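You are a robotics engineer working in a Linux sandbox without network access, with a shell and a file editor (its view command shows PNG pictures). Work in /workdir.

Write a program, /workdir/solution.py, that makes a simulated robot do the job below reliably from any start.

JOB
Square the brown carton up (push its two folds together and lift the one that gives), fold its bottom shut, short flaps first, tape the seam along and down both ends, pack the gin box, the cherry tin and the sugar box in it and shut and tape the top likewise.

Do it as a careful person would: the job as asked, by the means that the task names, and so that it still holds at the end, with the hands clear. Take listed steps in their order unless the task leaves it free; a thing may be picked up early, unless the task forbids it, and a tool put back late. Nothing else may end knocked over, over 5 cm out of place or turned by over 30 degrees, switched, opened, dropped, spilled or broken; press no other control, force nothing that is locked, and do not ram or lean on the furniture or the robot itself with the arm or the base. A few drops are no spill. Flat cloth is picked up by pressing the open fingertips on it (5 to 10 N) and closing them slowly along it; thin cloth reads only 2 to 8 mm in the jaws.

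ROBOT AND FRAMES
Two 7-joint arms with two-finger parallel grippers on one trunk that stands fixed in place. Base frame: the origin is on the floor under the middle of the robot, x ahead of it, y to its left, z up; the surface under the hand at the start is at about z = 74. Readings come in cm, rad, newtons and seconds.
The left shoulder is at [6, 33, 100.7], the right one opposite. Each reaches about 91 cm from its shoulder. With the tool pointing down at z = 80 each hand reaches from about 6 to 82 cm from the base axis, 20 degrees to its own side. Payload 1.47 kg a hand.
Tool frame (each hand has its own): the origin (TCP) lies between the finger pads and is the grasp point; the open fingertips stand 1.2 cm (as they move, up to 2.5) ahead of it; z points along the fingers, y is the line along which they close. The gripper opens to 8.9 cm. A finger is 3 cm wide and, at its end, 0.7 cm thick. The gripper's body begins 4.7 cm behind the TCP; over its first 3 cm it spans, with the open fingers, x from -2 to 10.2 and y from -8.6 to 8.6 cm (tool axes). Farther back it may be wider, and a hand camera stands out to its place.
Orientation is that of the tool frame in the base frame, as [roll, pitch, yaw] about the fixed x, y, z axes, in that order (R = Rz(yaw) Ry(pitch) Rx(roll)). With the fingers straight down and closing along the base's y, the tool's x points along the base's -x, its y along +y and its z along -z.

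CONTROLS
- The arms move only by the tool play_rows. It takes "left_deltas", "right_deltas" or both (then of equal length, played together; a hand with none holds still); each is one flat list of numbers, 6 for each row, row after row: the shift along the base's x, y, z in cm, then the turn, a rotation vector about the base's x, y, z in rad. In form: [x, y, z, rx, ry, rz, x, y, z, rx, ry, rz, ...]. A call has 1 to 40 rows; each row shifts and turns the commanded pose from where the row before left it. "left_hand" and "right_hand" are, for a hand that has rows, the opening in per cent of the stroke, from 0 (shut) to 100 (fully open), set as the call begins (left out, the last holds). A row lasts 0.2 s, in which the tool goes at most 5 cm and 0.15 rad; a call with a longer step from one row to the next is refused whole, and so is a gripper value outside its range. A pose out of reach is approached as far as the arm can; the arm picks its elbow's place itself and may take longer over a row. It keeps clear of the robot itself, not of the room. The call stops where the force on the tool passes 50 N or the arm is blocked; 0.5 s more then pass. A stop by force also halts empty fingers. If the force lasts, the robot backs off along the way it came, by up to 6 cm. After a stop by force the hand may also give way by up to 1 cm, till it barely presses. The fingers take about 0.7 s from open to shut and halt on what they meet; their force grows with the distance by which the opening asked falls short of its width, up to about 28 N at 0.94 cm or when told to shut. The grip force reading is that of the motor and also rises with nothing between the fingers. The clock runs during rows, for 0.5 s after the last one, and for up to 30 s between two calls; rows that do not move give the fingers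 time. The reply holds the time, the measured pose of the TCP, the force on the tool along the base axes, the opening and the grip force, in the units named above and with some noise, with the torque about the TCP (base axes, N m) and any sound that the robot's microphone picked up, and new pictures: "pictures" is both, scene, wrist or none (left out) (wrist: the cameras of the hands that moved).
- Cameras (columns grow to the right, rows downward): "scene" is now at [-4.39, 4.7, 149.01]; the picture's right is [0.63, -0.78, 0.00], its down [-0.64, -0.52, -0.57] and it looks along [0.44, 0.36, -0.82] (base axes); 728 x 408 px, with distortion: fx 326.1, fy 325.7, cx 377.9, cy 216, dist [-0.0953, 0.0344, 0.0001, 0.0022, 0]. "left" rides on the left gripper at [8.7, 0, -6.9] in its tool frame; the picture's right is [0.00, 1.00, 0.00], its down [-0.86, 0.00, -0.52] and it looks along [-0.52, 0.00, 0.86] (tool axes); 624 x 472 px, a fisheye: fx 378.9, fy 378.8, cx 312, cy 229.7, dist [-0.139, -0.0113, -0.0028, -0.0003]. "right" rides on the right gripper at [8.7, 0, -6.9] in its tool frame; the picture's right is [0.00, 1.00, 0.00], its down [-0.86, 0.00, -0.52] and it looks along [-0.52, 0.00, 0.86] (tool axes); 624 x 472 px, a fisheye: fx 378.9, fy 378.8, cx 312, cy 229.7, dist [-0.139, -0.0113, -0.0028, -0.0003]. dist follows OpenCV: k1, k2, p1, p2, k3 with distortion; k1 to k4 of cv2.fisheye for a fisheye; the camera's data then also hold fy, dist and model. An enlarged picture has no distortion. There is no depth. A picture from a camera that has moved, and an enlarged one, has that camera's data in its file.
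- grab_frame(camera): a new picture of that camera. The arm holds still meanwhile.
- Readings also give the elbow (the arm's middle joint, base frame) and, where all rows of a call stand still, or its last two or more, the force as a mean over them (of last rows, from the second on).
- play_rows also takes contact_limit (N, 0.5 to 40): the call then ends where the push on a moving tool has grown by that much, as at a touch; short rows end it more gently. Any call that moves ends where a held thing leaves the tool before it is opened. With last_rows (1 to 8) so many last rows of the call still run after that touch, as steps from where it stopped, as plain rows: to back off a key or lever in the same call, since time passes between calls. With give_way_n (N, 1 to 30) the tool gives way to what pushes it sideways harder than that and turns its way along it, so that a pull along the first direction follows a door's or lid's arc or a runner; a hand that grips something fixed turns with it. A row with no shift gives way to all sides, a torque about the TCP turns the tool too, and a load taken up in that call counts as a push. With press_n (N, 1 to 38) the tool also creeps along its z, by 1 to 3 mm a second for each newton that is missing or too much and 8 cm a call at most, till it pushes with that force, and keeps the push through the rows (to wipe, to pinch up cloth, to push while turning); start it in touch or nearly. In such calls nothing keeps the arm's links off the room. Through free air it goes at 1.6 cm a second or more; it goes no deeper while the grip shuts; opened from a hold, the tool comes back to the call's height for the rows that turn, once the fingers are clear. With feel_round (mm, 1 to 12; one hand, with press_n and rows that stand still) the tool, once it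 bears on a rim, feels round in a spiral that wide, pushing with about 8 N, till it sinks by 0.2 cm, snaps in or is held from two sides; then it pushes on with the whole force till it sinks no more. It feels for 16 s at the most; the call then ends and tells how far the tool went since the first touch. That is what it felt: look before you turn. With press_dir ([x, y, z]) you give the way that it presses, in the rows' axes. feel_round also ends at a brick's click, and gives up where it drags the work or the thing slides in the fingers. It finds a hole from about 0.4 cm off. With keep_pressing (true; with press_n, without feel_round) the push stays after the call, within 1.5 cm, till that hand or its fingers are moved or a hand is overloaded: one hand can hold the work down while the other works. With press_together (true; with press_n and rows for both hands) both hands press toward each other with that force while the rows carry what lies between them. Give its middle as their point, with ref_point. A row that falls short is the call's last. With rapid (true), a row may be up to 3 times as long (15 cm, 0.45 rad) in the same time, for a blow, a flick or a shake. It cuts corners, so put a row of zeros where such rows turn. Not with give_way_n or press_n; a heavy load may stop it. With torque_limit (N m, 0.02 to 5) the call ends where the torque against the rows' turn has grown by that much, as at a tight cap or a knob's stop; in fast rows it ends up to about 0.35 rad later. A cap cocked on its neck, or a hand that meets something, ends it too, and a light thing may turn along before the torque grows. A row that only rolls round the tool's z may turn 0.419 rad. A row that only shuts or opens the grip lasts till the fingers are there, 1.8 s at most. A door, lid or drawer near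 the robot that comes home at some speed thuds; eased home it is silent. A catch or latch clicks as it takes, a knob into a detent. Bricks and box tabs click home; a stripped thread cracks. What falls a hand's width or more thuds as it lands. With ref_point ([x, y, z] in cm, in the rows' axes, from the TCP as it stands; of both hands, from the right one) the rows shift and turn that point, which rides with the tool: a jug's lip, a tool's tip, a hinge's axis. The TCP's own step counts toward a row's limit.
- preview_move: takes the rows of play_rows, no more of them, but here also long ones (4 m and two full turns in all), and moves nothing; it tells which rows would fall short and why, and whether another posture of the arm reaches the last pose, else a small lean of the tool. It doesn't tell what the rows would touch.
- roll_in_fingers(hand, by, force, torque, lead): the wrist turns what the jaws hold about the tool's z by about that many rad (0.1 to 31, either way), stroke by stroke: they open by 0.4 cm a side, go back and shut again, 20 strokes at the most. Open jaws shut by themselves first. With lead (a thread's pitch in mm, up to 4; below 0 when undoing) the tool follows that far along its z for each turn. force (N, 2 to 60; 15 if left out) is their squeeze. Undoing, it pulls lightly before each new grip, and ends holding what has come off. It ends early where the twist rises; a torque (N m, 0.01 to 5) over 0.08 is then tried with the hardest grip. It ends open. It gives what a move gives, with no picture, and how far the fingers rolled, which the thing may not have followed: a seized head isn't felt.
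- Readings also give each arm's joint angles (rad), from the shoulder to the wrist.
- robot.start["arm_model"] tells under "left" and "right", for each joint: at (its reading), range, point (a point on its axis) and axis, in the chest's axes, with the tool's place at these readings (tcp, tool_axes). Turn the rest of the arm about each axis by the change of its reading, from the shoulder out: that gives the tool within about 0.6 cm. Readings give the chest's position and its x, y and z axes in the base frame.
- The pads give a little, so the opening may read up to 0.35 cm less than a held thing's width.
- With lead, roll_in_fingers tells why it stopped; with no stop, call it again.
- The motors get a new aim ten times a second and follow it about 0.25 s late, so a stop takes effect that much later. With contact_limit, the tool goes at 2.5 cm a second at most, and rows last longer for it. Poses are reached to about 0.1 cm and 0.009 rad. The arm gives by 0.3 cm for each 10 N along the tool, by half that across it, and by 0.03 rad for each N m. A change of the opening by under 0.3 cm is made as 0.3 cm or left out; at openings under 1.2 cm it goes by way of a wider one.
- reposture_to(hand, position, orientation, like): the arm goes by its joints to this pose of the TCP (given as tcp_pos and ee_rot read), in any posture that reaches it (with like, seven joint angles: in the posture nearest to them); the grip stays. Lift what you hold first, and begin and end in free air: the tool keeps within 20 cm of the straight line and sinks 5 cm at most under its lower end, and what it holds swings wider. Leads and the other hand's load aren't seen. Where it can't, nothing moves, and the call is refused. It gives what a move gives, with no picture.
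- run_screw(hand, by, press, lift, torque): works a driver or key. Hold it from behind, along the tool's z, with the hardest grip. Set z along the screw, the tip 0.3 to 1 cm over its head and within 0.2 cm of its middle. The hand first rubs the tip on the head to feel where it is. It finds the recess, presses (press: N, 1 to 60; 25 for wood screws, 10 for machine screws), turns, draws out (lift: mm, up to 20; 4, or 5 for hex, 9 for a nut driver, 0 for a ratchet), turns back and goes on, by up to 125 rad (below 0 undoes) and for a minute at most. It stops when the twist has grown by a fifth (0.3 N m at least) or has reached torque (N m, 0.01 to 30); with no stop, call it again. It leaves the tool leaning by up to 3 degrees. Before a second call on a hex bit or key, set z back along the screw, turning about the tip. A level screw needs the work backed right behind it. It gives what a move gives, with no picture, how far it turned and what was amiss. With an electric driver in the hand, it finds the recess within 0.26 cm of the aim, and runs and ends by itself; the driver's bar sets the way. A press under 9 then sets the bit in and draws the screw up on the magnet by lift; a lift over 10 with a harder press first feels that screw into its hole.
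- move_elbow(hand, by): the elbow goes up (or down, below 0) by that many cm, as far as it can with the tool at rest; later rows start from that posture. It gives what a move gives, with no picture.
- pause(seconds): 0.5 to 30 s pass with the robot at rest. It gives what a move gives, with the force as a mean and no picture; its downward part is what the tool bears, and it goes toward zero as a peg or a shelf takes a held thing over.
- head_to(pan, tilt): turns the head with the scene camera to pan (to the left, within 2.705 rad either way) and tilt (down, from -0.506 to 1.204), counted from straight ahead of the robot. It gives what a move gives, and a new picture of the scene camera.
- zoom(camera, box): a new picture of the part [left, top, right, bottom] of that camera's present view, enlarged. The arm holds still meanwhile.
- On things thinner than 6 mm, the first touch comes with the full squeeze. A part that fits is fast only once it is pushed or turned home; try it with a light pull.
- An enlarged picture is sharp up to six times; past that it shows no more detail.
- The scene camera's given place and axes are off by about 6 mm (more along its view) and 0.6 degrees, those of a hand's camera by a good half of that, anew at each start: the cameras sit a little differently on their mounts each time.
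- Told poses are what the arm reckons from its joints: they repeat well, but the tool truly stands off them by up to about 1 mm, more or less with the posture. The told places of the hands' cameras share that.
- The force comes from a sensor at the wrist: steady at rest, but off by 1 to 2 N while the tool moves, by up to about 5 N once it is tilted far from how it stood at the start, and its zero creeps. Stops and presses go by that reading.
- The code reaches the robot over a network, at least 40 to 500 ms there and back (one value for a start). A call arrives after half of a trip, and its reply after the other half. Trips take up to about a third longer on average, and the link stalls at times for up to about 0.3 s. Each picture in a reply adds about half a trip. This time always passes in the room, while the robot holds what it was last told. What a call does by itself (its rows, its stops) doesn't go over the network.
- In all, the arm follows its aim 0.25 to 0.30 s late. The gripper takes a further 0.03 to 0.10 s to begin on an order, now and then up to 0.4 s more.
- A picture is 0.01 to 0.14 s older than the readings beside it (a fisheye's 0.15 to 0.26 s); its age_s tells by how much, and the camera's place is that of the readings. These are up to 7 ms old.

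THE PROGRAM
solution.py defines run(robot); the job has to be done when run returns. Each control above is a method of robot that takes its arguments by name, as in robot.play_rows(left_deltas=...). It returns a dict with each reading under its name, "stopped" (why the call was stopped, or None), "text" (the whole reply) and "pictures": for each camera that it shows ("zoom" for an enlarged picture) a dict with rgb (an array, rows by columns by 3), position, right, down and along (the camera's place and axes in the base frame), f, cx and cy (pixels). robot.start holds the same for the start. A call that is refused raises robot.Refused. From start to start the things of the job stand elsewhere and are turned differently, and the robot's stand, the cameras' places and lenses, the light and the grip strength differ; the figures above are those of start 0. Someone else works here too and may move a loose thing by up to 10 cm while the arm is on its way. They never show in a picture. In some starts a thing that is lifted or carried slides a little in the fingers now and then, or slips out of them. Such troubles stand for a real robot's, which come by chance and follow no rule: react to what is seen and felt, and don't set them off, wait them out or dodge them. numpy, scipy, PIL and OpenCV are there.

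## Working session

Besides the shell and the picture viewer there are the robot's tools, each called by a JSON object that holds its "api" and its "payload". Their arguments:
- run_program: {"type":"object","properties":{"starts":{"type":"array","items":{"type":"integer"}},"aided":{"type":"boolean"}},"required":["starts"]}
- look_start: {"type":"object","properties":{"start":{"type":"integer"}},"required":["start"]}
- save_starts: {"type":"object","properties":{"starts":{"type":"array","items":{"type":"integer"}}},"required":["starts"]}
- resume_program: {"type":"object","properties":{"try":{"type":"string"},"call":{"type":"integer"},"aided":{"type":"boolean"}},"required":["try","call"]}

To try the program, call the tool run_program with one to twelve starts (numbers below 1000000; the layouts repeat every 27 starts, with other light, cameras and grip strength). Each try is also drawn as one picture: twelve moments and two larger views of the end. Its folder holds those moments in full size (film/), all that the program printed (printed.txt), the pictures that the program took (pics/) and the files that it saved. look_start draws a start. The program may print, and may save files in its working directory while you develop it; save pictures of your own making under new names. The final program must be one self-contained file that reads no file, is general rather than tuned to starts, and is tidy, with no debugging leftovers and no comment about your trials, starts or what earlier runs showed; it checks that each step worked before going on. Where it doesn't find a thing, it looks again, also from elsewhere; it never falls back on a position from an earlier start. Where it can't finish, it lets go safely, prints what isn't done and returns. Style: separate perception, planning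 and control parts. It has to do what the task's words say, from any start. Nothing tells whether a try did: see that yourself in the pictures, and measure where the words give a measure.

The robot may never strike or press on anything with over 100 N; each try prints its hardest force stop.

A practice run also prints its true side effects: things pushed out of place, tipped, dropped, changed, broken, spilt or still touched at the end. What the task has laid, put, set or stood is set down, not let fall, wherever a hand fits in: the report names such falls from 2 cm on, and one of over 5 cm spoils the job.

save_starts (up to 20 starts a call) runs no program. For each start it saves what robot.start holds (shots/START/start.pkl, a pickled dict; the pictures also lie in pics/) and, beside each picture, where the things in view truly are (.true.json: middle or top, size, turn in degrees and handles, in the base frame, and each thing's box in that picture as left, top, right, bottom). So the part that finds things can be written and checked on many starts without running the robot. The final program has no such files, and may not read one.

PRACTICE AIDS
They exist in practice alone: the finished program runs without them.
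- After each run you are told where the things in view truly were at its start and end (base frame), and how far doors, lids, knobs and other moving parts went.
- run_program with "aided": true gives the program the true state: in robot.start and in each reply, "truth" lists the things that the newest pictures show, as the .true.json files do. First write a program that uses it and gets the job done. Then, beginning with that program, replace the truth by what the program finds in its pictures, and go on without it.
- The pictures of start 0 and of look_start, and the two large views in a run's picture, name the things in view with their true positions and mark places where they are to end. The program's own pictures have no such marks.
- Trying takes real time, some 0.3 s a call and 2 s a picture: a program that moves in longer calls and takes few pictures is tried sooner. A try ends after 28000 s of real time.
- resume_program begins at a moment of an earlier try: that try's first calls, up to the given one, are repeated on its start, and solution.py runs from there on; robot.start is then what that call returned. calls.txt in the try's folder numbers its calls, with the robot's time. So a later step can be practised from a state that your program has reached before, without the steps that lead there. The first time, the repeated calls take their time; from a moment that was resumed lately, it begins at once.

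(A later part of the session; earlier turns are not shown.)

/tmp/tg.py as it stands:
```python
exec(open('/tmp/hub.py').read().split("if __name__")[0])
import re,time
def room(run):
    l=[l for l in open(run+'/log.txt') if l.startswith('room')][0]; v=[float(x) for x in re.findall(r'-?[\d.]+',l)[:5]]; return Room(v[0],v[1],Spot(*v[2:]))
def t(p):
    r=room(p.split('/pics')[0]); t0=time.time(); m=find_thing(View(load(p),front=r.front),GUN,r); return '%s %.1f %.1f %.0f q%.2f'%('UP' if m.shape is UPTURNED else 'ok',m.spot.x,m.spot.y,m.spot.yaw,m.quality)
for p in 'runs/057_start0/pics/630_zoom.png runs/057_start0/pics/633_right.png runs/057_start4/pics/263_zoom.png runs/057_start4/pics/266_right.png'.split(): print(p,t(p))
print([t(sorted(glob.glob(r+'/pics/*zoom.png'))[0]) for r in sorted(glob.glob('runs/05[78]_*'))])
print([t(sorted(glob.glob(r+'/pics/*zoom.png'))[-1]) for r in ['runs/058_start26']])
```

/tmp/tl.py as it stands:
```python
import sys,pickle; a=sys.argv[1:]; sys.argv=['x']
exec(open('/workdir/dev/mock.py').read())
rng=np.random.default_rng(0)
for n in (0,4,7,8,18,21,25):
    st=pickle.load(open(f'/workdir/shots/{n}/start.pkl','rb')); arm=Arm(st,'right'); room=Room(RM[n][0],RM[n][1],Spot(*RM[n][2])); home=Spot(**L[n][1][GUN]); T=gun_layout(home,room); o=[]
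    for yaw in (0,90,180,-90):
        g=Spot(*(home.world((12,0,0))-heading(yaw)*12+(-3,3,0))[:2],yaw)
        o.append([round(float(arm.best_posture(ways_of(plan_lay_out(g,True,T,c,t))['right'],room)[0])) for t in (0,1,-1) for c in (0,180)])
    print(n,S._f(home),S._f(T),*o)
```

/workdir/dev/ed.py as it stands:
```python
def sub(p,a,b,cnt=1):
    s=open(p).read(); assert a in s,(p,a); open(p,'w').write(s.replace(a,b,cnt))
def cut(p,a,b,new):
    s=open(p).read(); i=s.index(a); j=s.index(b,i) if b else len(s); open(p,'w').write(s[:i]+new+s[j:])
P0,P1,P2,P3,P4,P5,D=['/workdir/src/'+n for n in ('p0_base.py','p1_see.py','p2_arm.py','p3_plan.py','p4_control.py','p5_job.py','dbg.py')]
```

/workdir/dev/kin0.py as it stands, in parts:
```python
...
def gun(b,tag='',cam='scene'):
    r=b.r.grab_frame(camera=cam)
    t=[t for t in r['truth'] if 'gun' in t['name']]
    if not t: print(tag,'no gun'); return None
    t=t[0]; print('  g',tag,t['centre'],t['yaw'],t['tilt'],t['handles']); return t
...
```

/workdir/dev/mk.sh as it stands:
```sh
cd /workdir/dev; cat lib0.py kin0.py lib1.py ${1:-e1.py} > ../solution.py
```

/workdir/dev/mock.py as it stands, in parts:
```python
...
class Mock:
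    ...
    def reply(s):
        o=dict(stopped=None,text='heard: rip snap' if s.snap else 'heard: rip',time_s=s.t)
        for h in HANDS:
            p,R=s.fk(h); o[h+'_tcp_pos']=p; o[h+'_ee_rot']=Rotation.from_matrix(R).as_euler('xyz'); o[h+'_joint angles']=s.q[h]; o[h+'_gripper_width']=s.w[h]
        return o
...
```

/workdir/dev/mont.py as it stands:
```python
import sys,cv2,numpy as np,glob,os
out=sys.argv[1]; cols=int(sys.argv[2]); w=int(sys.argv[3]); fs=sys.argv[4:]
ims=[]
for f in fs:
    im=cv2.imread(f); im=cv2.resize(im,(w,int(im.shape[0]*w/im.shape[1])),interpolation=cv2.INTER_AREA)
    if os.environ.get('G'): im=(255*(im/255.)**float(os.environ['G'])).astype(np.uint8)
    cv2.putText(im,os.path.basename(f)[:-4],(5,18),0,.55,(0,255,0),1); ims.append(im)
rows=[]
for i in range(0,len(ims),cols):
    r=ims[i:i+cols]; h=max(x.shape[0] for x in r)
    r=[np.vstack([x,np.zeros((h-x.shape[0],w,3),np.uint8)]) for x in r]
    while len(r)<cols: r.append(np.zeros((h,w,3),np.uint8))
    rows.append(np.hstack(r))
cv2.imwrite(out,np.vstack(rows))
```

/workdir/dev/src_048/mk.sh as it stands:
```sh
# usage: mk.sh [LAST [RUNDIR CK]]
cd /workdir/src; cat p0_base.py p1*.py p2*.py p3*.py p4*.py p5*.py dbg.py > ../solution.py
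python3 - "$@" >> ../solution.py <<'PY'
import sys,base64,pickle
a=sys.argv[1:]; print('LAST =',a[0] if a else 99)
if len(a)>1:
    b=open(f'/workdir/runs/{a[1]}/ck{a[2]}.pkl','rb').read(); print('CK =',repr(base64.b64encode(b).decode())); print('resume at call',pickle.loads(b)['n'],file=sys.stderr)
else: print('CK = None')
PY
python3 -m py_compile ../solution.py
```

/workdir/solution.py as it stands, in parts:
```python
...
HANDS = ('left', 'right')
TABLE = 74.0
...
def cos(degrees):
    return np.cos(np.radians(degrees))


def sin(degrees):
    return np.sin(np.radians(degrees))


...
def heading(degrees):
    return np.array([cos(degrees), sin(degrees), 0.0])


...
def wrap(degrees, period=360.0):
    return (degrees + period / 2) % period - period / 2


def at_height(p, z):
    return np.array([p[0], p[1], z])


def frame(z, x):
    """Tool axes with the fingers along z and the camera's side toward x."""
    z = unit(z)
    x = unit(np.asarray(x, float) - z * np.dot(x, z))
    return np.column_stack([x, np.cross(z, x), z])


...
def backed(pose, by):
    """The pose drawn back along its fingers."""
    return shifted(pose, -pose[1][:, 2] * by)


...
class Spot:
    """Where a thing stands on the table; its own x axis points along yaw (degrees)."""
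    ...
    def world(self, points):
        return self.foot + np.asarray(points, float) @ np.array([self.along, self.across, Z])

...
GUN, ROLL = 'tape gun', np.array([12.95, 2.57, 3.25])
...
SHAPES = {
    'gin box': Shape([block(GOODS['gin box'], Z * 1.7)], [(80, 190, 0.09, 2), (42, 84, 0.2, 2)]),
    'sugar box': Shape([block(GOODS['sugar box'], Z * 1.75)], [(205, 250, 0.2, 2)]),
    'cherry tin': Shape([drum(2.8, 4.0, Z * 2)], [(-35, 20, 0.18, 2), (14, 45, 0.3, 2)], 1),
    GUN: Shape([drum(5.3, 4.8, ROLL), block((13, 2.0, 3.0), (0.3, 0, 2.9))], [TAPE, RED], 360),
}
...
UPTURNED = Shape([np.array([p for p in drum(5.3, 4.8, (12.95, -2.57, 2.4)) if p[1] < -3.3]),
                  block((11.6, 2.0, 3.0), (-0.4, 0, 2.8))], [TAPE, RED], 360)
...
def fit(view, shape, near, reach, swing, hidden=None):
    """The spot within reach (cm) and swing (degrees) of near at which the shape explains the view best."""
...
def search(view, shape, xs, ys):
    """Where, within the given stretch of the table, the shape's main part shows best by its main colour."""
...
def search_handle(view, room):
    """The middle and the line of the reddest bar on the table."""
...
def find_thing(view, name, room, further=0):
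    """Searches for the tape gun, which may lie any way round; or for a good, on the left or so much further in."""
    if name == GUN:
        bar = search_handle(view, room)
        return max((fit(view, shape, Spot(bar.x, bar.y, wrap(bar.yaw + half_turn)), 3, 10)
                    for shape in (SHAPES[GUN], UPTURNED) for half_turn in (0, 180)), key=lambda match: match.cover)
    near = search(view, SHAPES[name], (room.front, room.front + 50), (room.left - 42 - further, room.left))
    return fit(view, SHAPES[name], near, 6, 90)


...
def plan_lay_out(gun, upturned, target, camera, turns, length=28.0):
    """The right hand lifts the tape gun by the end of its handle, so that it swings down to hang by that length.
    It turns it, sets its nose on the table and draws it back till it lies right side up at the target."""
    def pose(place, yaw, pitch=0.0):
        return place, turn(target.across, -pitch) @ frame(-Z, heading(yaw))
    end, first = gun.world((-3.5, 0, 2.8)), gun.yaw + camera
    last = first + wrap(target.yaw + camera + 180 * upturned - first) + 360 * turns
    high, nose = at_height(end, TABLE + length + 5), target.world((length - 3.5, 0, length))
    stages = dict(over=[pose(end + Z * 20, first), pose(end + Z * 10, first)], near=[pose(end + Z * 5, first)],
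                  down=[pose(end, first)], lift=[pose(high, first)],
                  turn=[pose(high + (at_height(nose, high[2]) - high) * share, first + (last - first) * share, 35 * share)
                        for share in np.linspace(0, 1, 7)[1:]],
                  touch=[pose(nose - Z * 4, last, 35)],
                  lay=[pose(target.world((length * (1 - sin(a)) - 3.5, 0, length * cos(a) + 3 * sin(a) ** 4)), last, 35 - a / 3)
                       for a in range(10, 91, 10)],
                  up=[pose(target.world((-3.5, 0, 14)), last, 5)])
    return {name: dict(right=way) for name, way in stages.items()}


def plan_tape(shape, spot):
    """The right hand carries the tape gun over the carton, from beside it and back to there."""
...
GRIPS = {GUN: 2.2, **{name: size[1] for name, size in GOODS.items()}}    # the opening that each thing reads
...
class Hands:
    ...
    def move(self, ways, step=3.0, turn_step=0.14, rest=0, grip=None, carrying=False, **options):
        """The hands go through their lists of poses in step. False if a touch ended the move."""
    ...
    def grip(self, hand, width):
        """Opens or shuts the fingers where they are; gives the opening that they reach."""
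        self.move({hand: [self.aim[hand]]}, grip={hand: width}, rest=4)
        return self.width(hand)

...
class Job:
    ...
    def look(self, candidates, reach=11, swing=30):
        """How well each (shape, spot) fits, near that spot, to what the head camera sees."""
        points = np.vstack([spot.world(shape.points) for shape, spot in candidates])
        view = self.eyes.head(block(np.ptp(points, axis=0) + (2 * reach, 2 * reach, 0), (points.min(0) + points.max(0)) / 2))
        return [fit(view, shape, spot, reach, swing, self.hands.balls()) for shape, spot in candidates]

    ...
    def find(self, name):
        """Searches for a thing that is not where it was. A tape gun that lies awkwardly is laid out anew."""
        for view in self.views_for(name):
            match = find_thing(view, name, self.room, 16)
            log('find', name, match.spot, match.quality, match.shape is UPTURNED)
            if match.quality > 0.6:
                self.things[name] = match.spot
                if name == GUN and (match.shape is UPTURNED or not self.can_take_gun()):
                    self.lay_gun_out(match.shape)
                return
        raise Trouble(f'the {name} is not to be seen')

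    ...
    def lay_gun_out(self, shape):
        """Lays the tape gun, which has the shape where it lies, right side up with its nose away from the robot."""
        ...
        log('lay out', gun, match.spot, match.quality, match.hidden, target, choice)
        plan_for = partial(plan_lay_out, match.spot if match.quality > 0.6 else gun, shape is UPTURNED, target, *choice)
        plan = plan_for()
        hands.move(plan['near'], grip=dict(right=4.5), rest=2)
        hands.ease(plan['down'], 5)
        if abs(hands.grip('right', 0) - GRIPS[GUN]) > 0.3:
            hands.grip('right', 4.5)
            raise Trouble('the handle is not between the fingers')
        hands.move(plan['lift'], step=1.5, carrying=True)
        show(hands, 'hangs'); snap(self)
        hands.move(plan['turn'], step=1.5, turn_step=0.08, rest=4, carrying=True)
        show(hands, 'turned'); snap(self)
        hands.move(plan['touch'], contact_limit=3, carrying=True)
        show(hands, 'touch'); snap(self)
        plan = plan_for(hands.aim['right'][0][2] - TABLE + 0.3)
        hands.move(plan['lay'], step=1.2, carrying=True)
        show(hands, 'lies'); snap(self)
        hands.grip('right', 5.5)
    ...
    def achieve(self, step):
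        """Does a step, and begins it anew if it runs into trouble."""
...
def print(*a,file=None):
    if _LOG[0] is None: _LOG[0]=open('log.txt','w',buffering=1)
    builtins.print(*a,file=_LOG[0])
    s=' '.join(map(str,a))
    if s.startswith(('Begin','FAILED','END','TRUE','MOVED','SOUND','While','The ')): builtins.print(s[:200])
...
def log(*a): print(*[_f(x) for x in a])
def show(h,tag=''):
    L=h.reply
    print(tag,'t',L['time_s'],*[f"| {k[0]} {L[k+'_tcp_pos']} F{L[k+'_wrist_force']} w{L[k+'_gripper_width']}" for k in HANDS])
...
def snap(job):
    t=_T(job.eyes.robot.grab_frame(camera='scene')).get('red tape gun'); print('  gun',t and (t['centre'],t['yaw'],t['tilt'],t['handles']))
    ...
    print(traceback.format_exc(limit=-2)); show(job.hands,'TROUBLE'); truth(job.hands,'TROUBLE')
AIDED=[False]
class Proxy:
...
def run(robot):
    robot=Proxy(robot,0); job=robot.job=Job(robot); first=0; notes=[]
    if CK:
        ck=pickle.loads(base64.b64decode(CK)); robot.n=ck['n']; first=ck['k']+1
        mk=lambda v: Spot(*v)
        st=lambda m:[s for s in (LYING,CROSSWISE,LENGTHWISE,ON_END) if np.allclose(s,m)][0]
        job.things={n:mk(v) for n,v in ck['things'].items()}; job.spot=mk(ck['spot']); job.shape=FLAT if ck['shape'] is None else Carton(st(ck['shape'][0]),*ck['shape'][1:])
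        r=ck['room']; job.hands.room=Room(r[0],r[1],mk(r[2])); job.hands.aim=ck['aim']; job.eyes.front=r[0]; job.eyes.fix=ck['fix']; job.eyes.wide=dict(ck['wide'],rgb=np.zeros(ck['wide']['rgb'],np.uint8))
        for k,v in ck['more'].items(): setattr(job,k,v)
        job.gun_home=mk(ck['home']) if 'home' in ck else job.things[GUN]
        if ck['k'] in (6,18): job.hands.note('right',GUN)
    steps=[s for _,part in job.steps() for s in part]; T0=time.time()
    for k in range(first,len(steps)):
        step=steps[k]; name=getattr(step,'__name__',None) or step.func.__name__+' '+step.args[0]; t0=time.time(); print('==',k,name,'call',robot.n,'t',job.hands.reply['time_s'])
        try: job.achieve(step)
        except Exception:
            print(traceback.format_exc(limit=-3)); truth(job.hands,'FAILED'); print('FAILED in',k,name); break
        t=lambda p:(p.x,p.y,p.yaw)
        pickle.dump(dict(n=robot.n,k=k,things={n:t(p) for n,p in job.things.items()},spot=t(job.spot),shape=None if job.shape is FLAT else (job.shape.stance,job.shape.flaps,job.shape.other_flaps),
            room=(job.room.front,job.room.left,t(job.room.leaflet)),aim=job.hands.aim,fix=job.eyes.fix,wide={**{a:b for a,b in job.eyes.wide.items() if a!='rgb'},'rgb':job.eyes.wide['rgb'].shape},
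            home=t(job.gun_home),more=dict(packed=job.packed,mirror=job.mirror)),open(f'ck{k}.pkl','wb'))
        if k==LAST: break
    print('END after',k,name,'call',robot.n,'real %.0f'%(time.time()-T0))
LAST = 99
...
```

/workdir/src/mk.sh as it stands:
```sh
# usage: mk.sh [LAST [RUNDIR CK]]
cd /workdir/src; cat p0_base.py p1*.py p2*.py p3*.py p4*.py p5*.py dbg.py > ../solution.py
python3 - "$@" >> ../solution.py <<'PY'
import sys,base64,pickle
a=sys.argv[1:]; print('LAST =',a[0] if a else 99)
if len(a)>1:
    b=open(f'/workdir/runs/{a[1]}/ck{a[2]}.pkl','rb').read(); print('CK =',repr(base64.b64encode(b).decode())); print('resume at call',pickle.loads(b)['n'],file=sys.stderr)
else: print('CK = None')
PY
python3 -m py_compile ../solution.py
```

```bash
cd /workdir; python3 - <<'E'
exec(open('/workdir/dev/ed.py').read())
sub(P1,"for half_turn in (0, 180)), key=lambda match: match.cover)","for half_turn in (0, 180)),\n                   key=lambda match: match.quality - match.hidden)")
sub(P5,"            if match.quality > 0.6:\n                self.things[name] = match.spot\n                if name == GUN","            if match.quality - match.hidden > 0.55:\n                self.things[name] = match.spot\n                if name == GUN")
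cut(P3,"    def pose(place, yaw, pitch=0.0):","    return {name: dict(right=way) for name, way in stages.items()}\n\n\ndef plan_tape",'''    end, nose = gun.world((-3.5, 0, 3.3)), target.world((length - 3.5, 0, length))
    high = np.array([min(end[0], 64), end[1], TABLE + length + 5])
    slant = np.interp(end[0], (55, 72), (0, 35)) * cos(gun.yaw)
    spin = wrap(target.yaw + 180 * upturned - gun.yaw) + 360 * turns

    def pose(place, share=0.0, pitch=35):
        first = turn(gun.across, slant * (share - 1)) @ frame(-Z, heading(gun.yaw + camera))
        return place, turn(target.across, -pitch * share) @ turn(Z, spin * share) @ first
    stages = dict(over=[pose(at_height(high, TABLE + 23)), backed(pose(end), 10)], near=[backed(pose(end), 5)],
                  down=[pose(end)], lift=[pose(high)],
                  turn=[pose(high + (at_height(nose, high[2]) - high) * share, share) for share in np.linspace(0, 1, 7)[1:]],
                  touch=[pose(nose - Z * 4, 1)],
                  lay=[pose(target.world((length * (1 - sin(a)) - 3.5, 0, length * cos(a) + 3.4 * sin(a) ** 4)), 1, 35 - a / 3)
                       for a in range(10, 91, 10)],
                  up=[pose(target.world((-3.5, 0, 14)), 1, 5)])
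''')
sub(D,"        for k,v in ck['more']","        if FRESH: job.hands.aim={h:job.hands.pose(h) for h in HANDS}; robot.n=FRESH\n        for k,v in ck['more']")
sub(D,"AIDED=[False]","AIDED=[False]; FRESH=0")
E
sh src/mk.sh; python3 /tmp/tg.py | cut -c1-300; python3 /tmp/tl.py | tail -4; sh src/mk.sh 7 057_start4 6; echo "FRESH=186" >> solution.py
```

```text
runs/057_start0/pics/630_zoom.png UP 36.5 -8.3 -173 q0.81
runs/057_start0/pics/633_right.png UP 36.6 -7.1 -171 q0.73
runs/057_start4/pics/263_zoom.png UP 43.9 -27.6 91 q0.61
runs/057_start4/pics/266_right.png UP 44.9 -28.1 96 q0.70
['ok 44.7 -14.0 -11 q0.95', 'ok 54.7 -23.1 -2 q0.94', 'ok 59.9 -23.5 -5 q0.93', 'ok 48.8 -23.3 -6 q0.93', 'ok 51.2 -24.1 -2 q0.94', 'ok 61.5 -25.7 14 q0.96', 'ok 50.9 -19.1 -10 q0.91', 'ok 53.3 -29.2 6 q0.95', 'ok 63.0 -19.4 -3 q0.92', 'ok 53.3 -23.6 11 q0.94', 'ok 58.3 -23.7 -17 q0.92', 'ok 66.1 -2
['ok 44.7 -29.1 8 q0.95']
8 (59.1 -24.5 -9.1) (50.2 -25.5 -4.6) [5, -20, -103, -82, 1, 3] [5, 8, -103, -82, 2, -96] [5, 7, -20, -82, -23, -98] [3, 7, 5, -82, -106, -95]
18 (38.2 -9.7 -19.0) (33.4 -10.7 -9.5) [7, -21, -90, -66, -24, 6] [7, 7, -93, -66, -24, -95] [3, 2, -105, -66, -24, -97] [-24, 7, 7, -66, -106, -98]
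21 (43.8 -22.0 15.1) (36.0 -23.0 7.5) [1, 5, 5, 0, -96, -98] [5, 5, -103, -82, 1, -98] [4, 5, -21, -82, 0, -94] [2, 5, 5, -82, -104, -95]
25 (62.0 -24.1 -4.3) (49.2 -25.1 -2.2) [4, 0, -103, -82, 2, 5] [4, 8, -103, -82, 3, -97] [4, 7, -21, -82, -21, -92] [3, 7, 5, -82, -105, -97]resume at call 183
```

{"api": "resume_program", "payload": {"try": "057_start4", "call": 186, "aided": true}}

```text
start 4: the program ran to its end; ended at 456 s after 104 calls; force stops 0; side effects: kit taper on the floor; picture: runs/059_start4/film.png
truly, at the start (base frame, cm): brown carton middle [60.7, 13.1, 74.2], turned -116.0 degrees; gin box middle [64.6, 34.8, 75.7], turned 17.0 degrees; brown carton inside top [56.7, 15.1, 82.3], turned -116.0 degrees; cherry tin middle [65.5, 46.1, 76.0], turned 95.0 degrees; sugar box middle [44.1, 42.2, 75.7], turned 45.0 degrees; brown carton back bottom flap middle [45.5, 2.7, 75.1], turned to 0.0 degrees (shut 90.0, open 0.0); brown carton right bottom flap middle [44.1, -1.1, 74.5], turned to -0.0 degrees (shut 90.0, open 0.0); brown carton back wall middle [53.7, -1.3, 75.1], turned to 178.0 degrees (shut 90.0, open 0.0); brown carton back top flap middle [61.9, -5.2, 75.1], turned to 0.0 degrees (shut 90.0, open 0.0); brown carton front bottom flap middle [52.5, 17.1, 74.2], turned to 0.0 degrees (shut 90.0, open 0.0); brown carton left bottom flap middle [54.6, 20.6, 74.8], turned to 0.0 degrees (shut 90.0, open 0.0); brown carton left wall middle [62.4, 16.7, 74.8], turned to 2.0 degrees (shut 90.0, open 0.0); brown carton front top flap middle [68.9, 9.2, 74.2], turned to 0.0 degrees (shut 90.0, open 0.0); red tape gun middle [62.7, -20.4, 76.9], turned 10.0 degrees; brown carton left top flap middle [70.3, 12.9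, 74.8], turned to 0.0 degrees (shut 90.0, open 0.0)
truly, at the end (base frame, cm): brown carton middle [50.6, -1.4, 87.1], turned 3.0 degrees; gin box middle [64.6, 34.8, 75.7], turned 17.0 degrees; brown carton inside top [50.2, 6.8, 91.6], turned 3.0 degrees; cherry tin middle [65.5, 46.1, 76.0], turned 95.0 degrees; sugar box middle [44.1, 42.2, 75.7], turned 45.0 degrees; brown carton front bottom flap middle [50.4, 2.7, 92.2], turned to 90.2 degrees (shut 90.0, open 0.0); brown carton back bottom flap middle [50.6, 10.9, 92.2], turned to 90.2 degrees (shut 90.0, open 0.0); brown carton right bottom flap middle [58.6, 7.3, 91.8], turned to 90.0 degrees (shut 90.0, open 0.0); brown carton left bottom flap middle [42.4, 6.2, 91.8], turned to 90.0 degrees (shut 90.0, open 0.0); brown carton back wall middle [50.4, 15.0, 87.1], turned to 92.4 degrees (shut 90.0, open 0.0); brown carton right wall middle [62.7, 7.4, 87.1], turned to 87.6 degrees (shut 90.0, open 0.0); brown carton left wall middle [38.3, 6.2, 87.1], turned to 87.6 degrees (shut 90.0, open 0.0); brown carton front top flap middle [50.6, -1.3, 78.0], turned to 0.8 degrees (shut 90.0, open 0.0); brown carton back top flap middle [50.4, 14.9, 78.0], turned to 0.2 degrees (shut 90.0, open 0.0); brown carton left top flap middle [38.3, 6.2, 78.4], turned to 0.0 degrees (shut 90.0, open 0.0); leaflet middle [90.7, 2.9, 87.3], turned -91.0 degrees
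truly, parts that move: brown carton back bottom flap turns from 90 (shut) to 0 (open) degrees: 0 at the start, 0 to 90.3 on the way, 90.2 at the end; brown carton right bottom flap turns from 90 (shut) to 0 (open) degrees: -0 at the start, -0 to 150.5 on the way, 90 at the end; brown carton back wall turns from 90 (shut) to 0 (open) degrees: 178 at the start, 45 to 178 on the way, 92.4 at the end; brown carton back top flap turns from 90 (shut) to 0 (open) degrees: 0 at the start, -0.5 to 0.6 on the way, 0.2 at the end; brown carton front bottom flap turns from 90 (shut) to 0 (open) degrees: 0 at the start, -0.4 to 90.3 on the way, 90.2 at the end; brown carton left bottom flap turns from 90 (shut) to 0 (open) degrees: 0 at the start, 0 to 152.7 on the way, 90 at the end; brown carton left wall turns from 90 (shut) to 0 (open) degrees: 2 at the start, 2 to 135 on the way, 87.6 at the end; brown carton front top flap turns from 90 (shut) to 0 (open) degrees: 0 at the start, 0 to 1.5 on the way, 0.8 at the end
TRUE MOVE 190 red tape gun [ 46.9 -18.3  77.2] [ 45.7 -18.2  76.7] 95.0 176
TRUE MOVE 196 red tape gun [ 45.6 -18.2  76.7] [ 45.8 -21.4  96.3] 96.0 135
TRUE MOVE 198 red tape gun [ 45.8 -21.5  96.3] [ 70.7 -21.1  92.6] -174.0 100
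TRUE MOVE 200 red tape gun [ 70.7 -21.1  92.6] [ 70.7 -21.1  89.4] -173.0 100
TRUE MOVE 202 red tape gun [ 70.7 -21.1  89.4] [ 31.8 -24.3  74.6] -175.0 170
SOUND 204 heard: thud, thud
Beginning a step anew: the tape gun is not to be seen.
Beginning a step anew: the tape gun is not to be seen.
Beginning a step anew: the tape gun is not to be seen.
Beginning a step anew: the tape gun is not to be seen.
Beginning a step anew: the tape gun is not to be seen.
Beginning a step anew: the tape gun is not to be seen.
FAILED in 7 return_gun
END after 7 return_gun call 290 real 260
```

```bash
cd /workdir; grep -v '^ *File\|^    \|^Traceb\|^<run\|^$\|  #' runs/059_start4/log.txt | sed -E 's/\| l \[[^|]*\|/|/' | cut -c1-170 | head -22; ls runs/059_start4/pics | grep scene.png | head -5 | tr '\n' ' '; python3 dev/mont.py /workdir/pics/a.png 2 520 $(ls runs/059_start4/pics/*scene.png | sed -n 2,5p)
```

```text
== 7 return_gun call 186 t 308.5
sight tape gun (54.0 -23.6 10.0) (24.1 -17.1 68.9) 0.0 1.0
find tape gun (44.5 -27.8 90.6) 0.61 True
choose [4.53]
TRUE MOVE 190 red tape gun [ 46.9 -18.3  77.2] [ 45.7 -18.2  76.7] 95.0 176
lay out (44.5 -27.8 90.6) (44.7 -27.7 95.0) 0.92 0.54 (48.0 -24.6 5.0) (0, 0)
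TRUE MOVE 196 red tape gun [ 45.6 -18.2  76.7] [ 45.8 -21.4  96.3] 96.0 135
hangs t 327.7 | r [45.0, -31.23, 107.2] F[0.1, 0.1, -4.3] w2.2
  gun ([45.8, -21.5, 96.3], 96.0, 135, [[44.7, -28.2, 102.9]])
TRUE MOVE 198 red tape gun [ 45.8 -21.5  96.3] [ 70.7 -21.1  92.6] -174.0 100
turned t 334.1 | r [72.36, -22.65, 107.15] F[0.4, 0.1, -4.1] w2.2
  gun ([70.7, -21.1, 92.6], -174.0, 100, [[72.4, -22.6, 101.9]])
TRUE MOVE 200 red tape gun [ 70.7 -21.1  92.6] [ 70.7 -21.1  89.4] -173.0 100
STOP stopped in row 2 (right hand): the force on the tool changed by as much as was asked; the commanded pose now lies on the row's line, as far along as the tool got
at t 336.6 | r [72.36, -22.62, 103.9] F[0.2, 0.0, -3.2] w2.2
touch t 336.6 | r [72.36, -22.62, 103.9] F[0.2, 0.0, -3.2] w2.2
  gun ([70.7, -21.1, 89.4], -173.0, 100, [[72.4, -22.6, 98.6]])
TRUE MOVE 202 red tape gun [ 70.7 -21.1  89.4] [ 31.8 -24.3  74.6] -175.0 170
lies t 345.5 | r [44.78, -24.86, 78.14] F[0.8, -0.2, 12.4] w2.2
  gun ([31.8, -24.3, 74.6], -175.0, 171, [[41.1, -25.2, 76.2]])
SOUND 204 heard: thud, thud
sight tape gun (48.0 -24.6 5.0) (20.4 -19.3 80.3) 0.0 1.0
234_scene.png 236_scene.png 238_scene.png 240_scene.png 255_scene.png 
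```

View /workdir/pics/a.png

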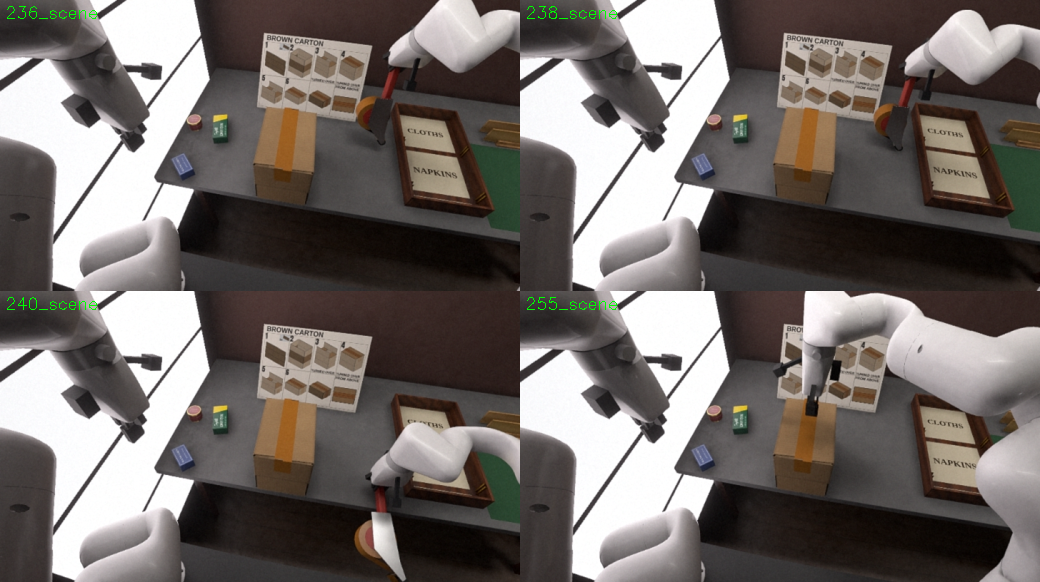

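```bash
cd /workdir; python3 - <<'E'
exec(open('/workdir/dev/ed.py').read())
cut(P1,"        bar = search_handle(view, room)","    near = search(view, SHAPES[name], (room.front",'''        bar = search_handle(view, room)
        ways_round = [Spot(bar.x, bar.y, wrap(bar.yaw + half_turn)) for half_turn in (0, 180)]
        on_table = [spot for spot in ways_round if spot.world(X * 10)[0] > room.front] or ways_round
        return max((fit(view, shape, spot, 3, 10) for shape in (SHAPES[GUN], UPTURNED) for spot in on_table),
                   key=lambda match: match.cover)
''')
sub(P3,"target.world((length - 3.5, 0, length))","target.world((0.85 * length - 3.5, 0, length))")
sub(P3,"def pose(place, share=0.0, pitch=35):","def pose(place, share=0.0, pitch=55):")
sub(P3,"touch=[pose(nose - Z * 4, 1)],","touch=[pose(nose - Z * 8, 1)],")
sub(P3,"""lay=[pose(target.world((length * (1 - sin(a)) - 3.5, 0, length * cos(a) + 3.4 * sin(a) ** 4)), 1, 35 - a / 3)
                       for a in range(10, 91, 10)],""","""lay=[pose(target.world((0.85 * length * (1 - sin(a)) - 3.5, 0, length * cos(a) + 3.4 * sin(a) ** 4)),
                            1, np.interp(a, (30, 90), (55, 5))) for a in range(10, 91, 10)],""")
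sub(P5,"        hands.move(plan['lift'], step=1.5, carrying=True)\n        show(hands, 'hangs')","        hands.grip('right', GRIPS[GUN] - 0.55)\n        hands.move(plan['lift'], step=1.5, carrying=True)\n        log('grip', hands.reply['right_gripper_force']); show(hands, 'hangs')")
E
sh src/mk.sh; python3 /tmp/tg.py | cut -c1-100; python3 /tmp/tl.py | tail -4; sh src/mk.sh 7 057_start4 6; echo "FRESH=186" >> solution.py
cat > dev/q.sh <<'E'
# usage: q.sh RUN FIRSTPATTERN N
awk -v p="$2" '$0~p{f=1} f' /workdir/runs/$1/log.txt | grep -v '^ *File\|^    \|^Traceb\|^<run\|^$\|  #\|^  roll\|TRUE MOVE\|tape contrast\|^at t' | sed -E 's/\| l \[2[23][^|]*\|/|/' | cut -c1-${4:-150} | head -$3
E
```

```text
runs/057_start0/pics/630_zoom.png UP 38.0 -8.2 5 q0.81
runs/057_start0/pics/633_right.png UP 36.9 -7.1 7 q0.60
runs/057_start4/pics/263_zoom.png UP 43.9 -27.6 91 q0.61
runs/057_start4/pics/266_right.png UP 44.9 -28.1 96 q0.70
['ok 44.7 -14.0 -11 q0.95', 'ok 54.7 -23.1 -2 q0.94', 'ok 59.9 -23.5 -5 q0.93', 'ok 48.8 -23.3 -6 q0
['ok 44.7 -29.1 8 q0.95']
8 (59.1 -24.5 -9.1) (50.2 -25.5 -4.6) [4, -22, -88, -67, -1, 3] [4, 5, -92, -67, 1, -78] [4, 5, -20, -67, -1, -78] [3, 5, 4, -67, -94, -79]
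18 (38.2 -9.7 -19.0) (33.4 -10.7 -9.5) [6, -21, -85, -60, -26, 6] [7, 6, -89, -60, -26, -62] [3, 2, -92, -60, -26, -96] [-26, 6, 6, -60, -97, -66]
21 (43.8 -22.0 15.1) (36.0 -23.0 7.5) [3, 2, 4, -21, -88, -68] [2, 3, -87, -63, 2, -69] [3, 3, -21, -67, 2, -74] [0, 4, 3, -67, -94, -69]
25 (62.0 -24.1 -4.3) (49.2 -25.1 -2.2) [3, -1, -89, -67, 1, 3] [4, 4, -92, -67, 2, -77] [3, 4, -21, -67, 1, -77] [3, 4, 3, -67, -94, -78]resume at call 183
```

{"api": "resume_program", "payload": {"try": "057_start4", "call": 186, "aided": true}}

```text
start 4: the program ran to its end; ended at 334 s after 16 calls; force stops 0; side effects: none; picture: runs/060_start4/film.png
truly, at the start (base frame, cm): brown carton middle [60.7, 13.1, 74.2], turned -116.0 degrees; gin box middle [64.6, 34.8, 75.7], turned 17.0 degrees; brown carton inside top [56.7, 15.1, 82.3], turned -116.0 degrees; cherry tin middle [65.5, 46.1, 76.0], turned 95.0 degrees; sugar box middle [44.1, 42.2, 75.7], turned 45.0 degrees; brown carton back bottom flap middle [45.5, 2.7, 75.1], turned to 0.0 degrees (shut 90.0, open 0.0); brown carton right bottom flap middle [44.1, -1.1, 74.5], turned to -0.0 degrees (shut 90.0, open 0.0); brown carton back wall middle [53.7, -1.3, 75.1], turned to 178.0 degrees (shut 90.0, open 0.0); brown carton back top flap middle [61.9, -5.2, 75.1], turned to 0.0 degrees (shut 90.0, open 0.0); brown carton front bottom flap middle [52.5, 17.1, 74.2], turned to 0.0 degrees (shut 90.0, open 0.0); brown carton left bottom flap middle [54.6, 20.6, 74.8], turned to 0.0 degrees (shut 90.0, open 0.0); brown carton left wall middle [62.4, 16.7, 74.8], turned to 2.0 degrees (shut 90.0, open 0.0); brown carton front top flap middle [68.9, 9.2, 74.2], turned to 0.0 degrees (shut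 90.0, open 0.0); red tape gun middle [62.7, -20.4, 76.9], turned 10.0 degrees; brown carton left top flap middle [70.3, 12.9, 74.8], turned to 0.0 degrees (shut 90.0, open 0.0)
truly, at the end (base frame, cm): brown carton middle [50.7, -2.3, 87.1], turned 3.0 degrees; gin box middle [64.6, 34.8, 75.7], turned 17.0 degrees; brown carton inside top [50.3, 5.9, 91.6], turned 3.0 degrees; cherry tin middle [65.5, 46.1, 76.0], turned 95.0 degrees; sugar box middle [44.1, 42.2, 75.7], turned 45.0 degrees; red tape gun middle [62.9, -20.2, 76.9], turned 10.0 degrees; brown carton front top flap middle [50.7, -2.2, 78.0], turned to 0.8 degrees (shut 90.0, open 0.0); brown carton front bottom flap middle [50.5, 1.8, 92.2], turned to 90.2 degrees (shut 90.0, open 0.0); bar caddy middle [67.4, -46.5, 76.9], turned -90.0 degrees; brown carton right wall middle [62.8, 6.6, 87.1], turned to 87.6 degrees (shut 90.0, open 0.0); brown carton right top flap middle [62.8, 6.6, 78.4], turned to -0.0 degrees (shut 90.0, open 0.0); brown carton left bottom flap middle [42.5, 5.3, 91.8], turned to 90.0 degrees (shut 90.0, open 0.0); brown carton back bottom flap middle [50.7, 10.0, 92.2], turned to 90.2 degrees (shut 90.0, open 0.0); brown carton left wall middle [38.4, 5.2, 87.1], turned to 87.6 degrees (shut 90.0, open 0.0); brown carton left top flap middle [38.4, 5.2, 78.4], turned to 0.0 degrees (shut 90.0, open 0.0); brown carton back wall middle [50.4, 14.1, 87.1], turned to 92.4 degrees (shut 90.0, open 0.0)
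truly, parts that move: brown carton back bottom flap turns from 90 (shut) to 0 (open) degrees: 0 at the start, 0 to 90.2 on the way, 90.2 at the end; brown carton right bottom flap turns from 90 (shut) to 0 (open) degrees: -0 at the start, -0 to 90 on the way, 90 at the end; brown carton back wall turns from 90 (shut) to 0 (open) degrees: 178 at the start, 92.4 to 178 on the way, 92.4 at the end; brown carton back top flap turns from 90 (shut) to 0 (open) degrees: 0 at the start, 0 to 0 on the way, 0 at the end; brown carton front bottom flap turns from 90 (shut) to 0 (open) degrees: 0 at the start, 0 to 90.2 on the way, 90.2 at the end; brown carton left bottom flap turns from 90 (shut) to 0 (open) degrees: 0 at the start, 0 to 90 on the way, 90 at the end; brown carton left wall turns from 90 (shut) to 0 (open) degrees: 2 at the start, 2 to 87.6 on the way, 87.6 at the end; brown carton front top flap turns from 90 (shut) to 0 (open) degrees: 0 at the start, 0 to 0.8 on the way, 0.8 at the end
END after 7 return_gun call 202 real 48
```

```bash
cd /workdir; sh dev/q.sh 060_start4 == 26
```

```text
== 7 return_gun call 186 t 309.1
  slip h [ 0.14  0.03 -0.08] about v -0.5 about w -0.3
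laid t 330.3 | r [58.19, -22.79, 76.84] F[-0.8, -0.1, -0.2] w2.2
sight tape gun (54.0 -23.6 10.0) (54.2 -23.4 9.8) 0.94 0.04
END after 7 return_gun call 202 real 48
```

```bash
cd /workdir; python3 - <<'E'
exec(open('/workdir/dev/ed.py').read())
sub(D,"    print('END after'","    if 'EXP' in globals():\n        try: EXP(job)\n        except Exception: print(traceback.format_exc(limit=-3)); print('FAILED exp')\n    print('END after'")
E
cat > dev/exp_flip.py <<'E'
def EXP(job):
    global UPTURNED
    keep=UPTURNED; UPTURNED=SHAPES[GUN]
    print('== flip'); job.lay_gun_out(SHAPES[GUN]); UPTURNED=keep; snap(job)
    print('== rescue'); job.achieve(job.return_gun); snap(job)
E
sh src/mk.sh 2; cat dev/exp_flip.py >> solution.py
```

```text
(no output)
```

{"api": "run_program", "payload": {"starts": [4,18], "aided": true}}

```text
start 4: the program ran to its end; ended at 157 s after 86 calls; force stops 0; side effects: none; picture: runs/061_start4/film.png
truly, at the start (base frame, cm): brown carton middle [60.7, 13.1, 74.2], turned -116.0 degrees; gin box middle [64.6, 34.8, 75.7], turned 17.0 degrees; brown carton inside top [56.7, 15.1, 82.3], turned -116.0 degrees; cherry tin middle [65.5, 46.1, 76.0], turned 95.0 degrees; sugar box middle [44.1, 42.2, 75.7], turned 45.0 degrees; brown carton back bottom flap middle [45.5, 2.7, 75.1], turned to 0.0 degrees (shut 90.0, open 0.0); brown carton right bottom flap middle [44.1, -1.1, 74.5], turned to -0.0 degrees (shut 90.0, open 0.0); brown carton back wall middle [53.7, -1.3, 75.1], turned to 178.0 degrees (shut 90.0, open 0.0); brown carton back top flap middle [61.9, -5.2, 75.1], turned to 0.0 degrees (shut 90.0, open 0.0); brown carton front bottom flap middle [52.5, 17.1, 74.2], turned to 0.0 degrees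 (shut 90.0, open 0.0); brown carton left bottom flap middle [54.6, 20.6, 74.8], turned to 0.0 degrees (shut 90.0, open 0.0); brown carton left wall middle [62.4, 16.7, 74.8], turned to 2.0 degrees (shut 90.0, open 0.0); brown carton front top flap middle [68.9, 9.2, 74.2], turned to 0.0 degrees (shut 90.0, open 0.0); red tape gun middle [62.7, -20.4, 76.9], turned 10.0 degrees; brown carton left top flap middle [70.3, 12.9, 74.8], turned to 0.0 degrees (shut 90.0, open 0.0)
truly, at the end (base frame, cm): brown carton middle [38.1, 5.4, 87.1], turned -90.0 degrees; gin box middle [64.6, 34.8, 75.7], turned 17.0 degrees; brown carton inside top [46.2, 5.4, 91.6], turned -90.0 degrees; cherry tin middle [65.5, 46.1, 76.0], turned 95.0 degrees; sugar box middle [44.1, 42.2, 75.7], turned 45.0 degrees; brown carton left bottom flap middle [46.3, 17.5, 95.9], turned to 0.0 degrees (shut 90.0, open 0.0); brown carton left wall middle [46.3, 17.5, 87.1], turned to 89.6 degrees (shut 90.0, open 0.0); brown carton left top flap middle [46.3, 17.5, 78.4], turned to 0.0 degrees (shut 90.0, open 0.0); brown carton right bottom flap middle [46.1, -6.9, 95.9], turned to -0.1 degrees (shut 90.0, open 0.0); red tape gun middle [58.2, -25.0, 76.8], turned 6.0 degrees; brown carton right wall middle [46.2, -6.9, 87.1], turned to 89.6 degrees (shut 90.0, open 0.0); brown carton back bottom flap middle [54.4, 5.2, 96.3], turned to 0.0 degrees (shut 90.0, open 0.0); brown carton front bottom flap middle [38.1, 5.4, 96.3], turned to 0.2 degrees (shut 90.0, open 0.0); brown carton back wall middle [54.4, 5.2, 87.1], turned to 90.4 degrees (shut 90.0, open 0.0); brown carton right top flap middle [46.1, -6.9, 78.4], turned to -0.1 degrees (shut 90.0, open 0.0); brown carton back top flap middle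 [54.4, 5.2, 78.0], turned to 1.0 degrees (shut 90.0, open 0.0)
truly, parts that move: brown carton back bottom flap turns from 90 (shut) to 0 (open) degrees: 0 at the start, 0 to 0 on the way, 0 at the end; brown carton right bottom flap turns from 90 (shut) to 0 (open) degrees: -0 at the start, -0.1 to -0 on the way, -0.1 at the end; brown carton back wall turns from 90 (shut) to 0 (open) degrees: 178 at the start, 45 to 178 on the way, 90.4 at the end; brown carton back top flap turns from 90 (shut) to 0 (open) degrees: 0 at the start, 0 to 1 on the way, 1 at the end; brown carton front bottom flap turns from 90 (shut) to 0 (open) degrees: 0 at the start, 0 to 0.2 on the way, 0.2 at the end; brown carton left bottom flap turns from 90 (shut) to 0 (open) degrees: 0 at the start, 0 to 0 on the way, 0 at the end; brown carton left wall turns from 90 (shut) to 0 (open) degrees: 2 at the start, 2 to 135 on the way, 89.6 at the end; brown carton front top flap turns from 90 (shut) to 0 (open) degrees: 0 at the start, 0 to 0.3 on the way, 0.3 at the end
TRUE MOVE 79 red tape gun [ 62.7 -20.4  76.9] [ 52.2 -22.4  93.6] -165.0 96
TRUE MOVE 81 red tape gun [ 52.2 -22.4  93.6] [ 72.5 -23.2  93.8] 10.0 119
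TRUE MOVE 82 red tape gun [ 72.5 -23.2  93.8] [ 73.9 -24.   94.1] 5.0 121
TRUE MOVE 84 red tape gun [ 73.8 -24.   94.1] [ 72.6 -24.   88.6] 6.0 115
TRUE MOVE 86 red tape gun [ 72.6 -24.   88.6] [ 58.2 -24.8  76.8] 6.0 176
FAILED exp
END after 2 stand_up call 86 real 208

start 18: the program ran to its end; ended at 143 s after 79 calls; force stops 0; side effects: kit carton left bottom is still touched; kit taper is still touched; picture: runs/061_start18/film.png
truly, at the start (base frame, cm): brown carton middle [37.8, 24.4, 74.2], turned -92.0 degrees; gin box middle [58.6, 54.4, 75.7], turned 1.0 degrees; brown carton inside top [33.4, 24.6, 82.3], turned -92.0 degrees; cherry tin middle [39.1, 51.5, 76.0], turned -19.0 degrees; sugar box middle [28.7, 46.4, 75.7], turned 6.0 degrees; brown carton left bottom flap middle [29.3, 28.8, 74.8], turned to 0.0 degrees (shut 90.0, open 0.0); brown carton left wall middle [38.0, 28.4, 74.8], turned to 2.0 degrees (shut 90.0, open 0.0); brown carton left top flap middle [46.7, 28.0, 74.8], turned to 0.0 degrees (shut 90.0, open 0.0); brown carton front bottom flap middle [28.7, 24.8, 74.2], turned to 0.0 degrees (shut 90.0, open 0.0); brown carton back wall middle [37.2, 8.4, 75.1], turned to 178.0 degrees (shut 90.0, open 0.0); brown carton back top flap middle [46.3, 8.0, 75.1], turned to 0.0 degrees (shut 90.0, open 0.0); brown carton back bottom flap middle [28.0, 8.8, 75.1], turned to 0.0 degrees (shut 90.0, open 0.0); brown carton front top flap middle [46.9, 24.0, 74.2], turned to 0.0 degrees (shut 90.0, open 0.0); red tape gun middle [47.4, -10.4, 76.9], turned -19.0 degrees; leaflet middle [75.3, 16.8, 87.3], turned -89.0 degrees
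truly, at the end (base frame, cm): brown carton middle [38.0, 19.4, 87.1], turned -97.0 degrees; gin box middle [58.6, 54.4, 75.7], turned 1.0 degrees; brown carton inside top [46.1, 18.4, 91.6], turned -97.0 degrees; cherry tin middle [39.1, 51.5, 76.0], turned -19.0 degrees; sugar box middle [28.7, 46.4, 75.7], turned 6.0 degrees; brown carton left bottom flap middle [47.4, 29.3, 95.9], turned to 1.6 degrees (shut 90.0, open 0.0); brown carton left wall middle [47.4, 29.4, 87.1], turned to 81.7 degrees (shut 90.0, open 0.0); brown carton front bottom flap middle [38.0, 19.4, 96.3], turned to 0.2 degrees (shut 90.0, open 0.0); brown carton left top flap middle [47.4, 29.4, 78.4], turned to 0.0 degrees (shut 90.0, open 0.0); brown carton back bottom flap middle [53.8, 15.2, 96.3], turned to 0.0 degrees (shut 90.0, open 0.0); brown carton right bottom flap middle [44.4, 5.3, 95.9], turned to 0.5 degrees (shut 90.0, open 0.0); brown carton back wall middle [53.8, 15.2, 87.1], turned to 98.3 degrees (shut 90.0, open 0.0); brown carton front top flap middle [38.0, 19.4, 78.0], turned to 0.1 degrees (shut 90.0, open 0.0); brown carton right wall middle [44.4, 5.2, 87.1], turned to 81.7 degrees (shut 90.0, open 0.0); brown carton back top flap middle [53.8, 15.2, 78.0], turned to 0.0 degrees (shut 90.0, open 0.0); red tape gun middle [27.9, -5.9, 77.0], turned -122.0 degrees
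truly, parts that move: brown carton left bottom flap turns from 90 (shut) to 0 (open) degrees: 0 at the start, 0 to 1.6 on the way, 1.6 at the end; brown carton left wall turns from 90 (shut) to 0 (open) degrees: 2 at the start, 2 to 135 on the way, 81.7 at the end; brown carton left top flap turns from 90 (shut) to 0 (open) degrees: 0 at the start, 0 to 0 on the way, 0 at the end; brown carton front bottom flap turns from 90 (shut) to 0 (open) degrees: 0 at the start, 0 to 0.2 on the way, 0.2 at the end; brown carton back wall turns from 90 (shut) to 0 (open) degrees: 178 at the start, 45 to 178 on the way, 98.3 at the end; brown carton back top flap turns from 90 (shut) to 0 (open) degrees: 0 at the start, 0 to 0 on the way, 0 at the end; brown carton back bottom flap turns from 90 (shut) to 0 (open) degrees: 0 at the start, 0 to 0 on the way, 0 at the end; brown carton front top flap turns from 90 (shut) to 0 (open) degrees: 0 at the start, 0 to 0.1 on the way, 0.1 at the end
TRUE MOVE 79 red tape gun [ 47.3 -10.7  76.9] [28.3 -6.1 77.2] -123.0 4
FAILED exp
END after 2 stand_up call 79 real 196
```

```bash
cd /workdir; for s in 4 18; do sh dev/q.sh 061_start$s '== flip' 40 110 | grep -v '^STOP\|^turned\|^hangs'; done
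```

```text
== flip
choose [4.08]
lay out (54.1 -23.8 10.5) (54.3 -23.6 9.9) 0.0 0.76 (48.0 -24.8 5.3) (0, 0)
grip 27.7
  gun ([52.2, -22.4, 93.6], -165.0, 96, [[53.6, -23.8, 102.9]])
  gun ([73.8, -24.0, 94.1], 6.0, 121, [[68.8, -22.7, 102.1]])
touch t 152.5 | l [47.73, 24.92, 94.51] F[0.2, -0.4, 0.9] w4.99 | r [68.28, -22.72, 102.02] F[0.1, 0.4, -2.4] 
  gun ([72.6, -24.0, 88.6], 6.0, 115, [[68.5, -22.7, 97.0]])
FAILED exp
END after 2 stand_up call 86 real 208
== flip
choose [-26.02   6.64]
lay out (38.1 -9.1 -18.5) (38.6 -9.5 -18.9) 0.93 0.0 (33.0 -10.1 -9.2) (180, 0)
FAILED exp
END after 2 stand_up call 79 real 196
```

```bash
cd /workdir; for s in 4 18; do grep -A3 '^STOP' runs/061_start$s/log.txt | grep '^STOP\|^at' | tail -2 | sed -E 's/\| l \[[^|]*\|/|/' | cut -c1-190; grep -B4 'FAILED' runs/061_start$s/log.txt | grep 'Trouble:' | cut -c1-200; done; grep -n 'hangs\|^turned' runs/061_start4/log.txt | sed -E 's/\| l \[[^|]*\|/|/'
```

```text
STOP stopped in row 17 (right hand): the held thing left the tool; the commanded pose is now the measured one
at t 156.5 | r [52.74, -24.38, 95.92] F[0.0, 0.4, 0.2] w1.59
<run_path>.Trouble: a move did not get to its end: stopped in row 17 (right hand): the held thing left the tool; the commanded pose is now the measured one
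STOP stopped in row 20 (right hand): the held thing left the tool; the commanded pose is now the measured one
at t 143.1 | r [35.24, -8.32, 105.63] F[0.2, 0.3, 0.0] w1.52
<run_path>.Trouble: a move did not get to its end: stopped in row 20 (right hand): the held thing left the tool; the commanded pose is now the measured one
41:hangs t 138.4 | r [50.7, -24.41, 107.14] F[0.3, 0.0, -4.0] w2.2
45:turned t 149.2 | r [68.37, -22.73, 107.06] F[0.0, 0.3, -3.7] w2.2
```

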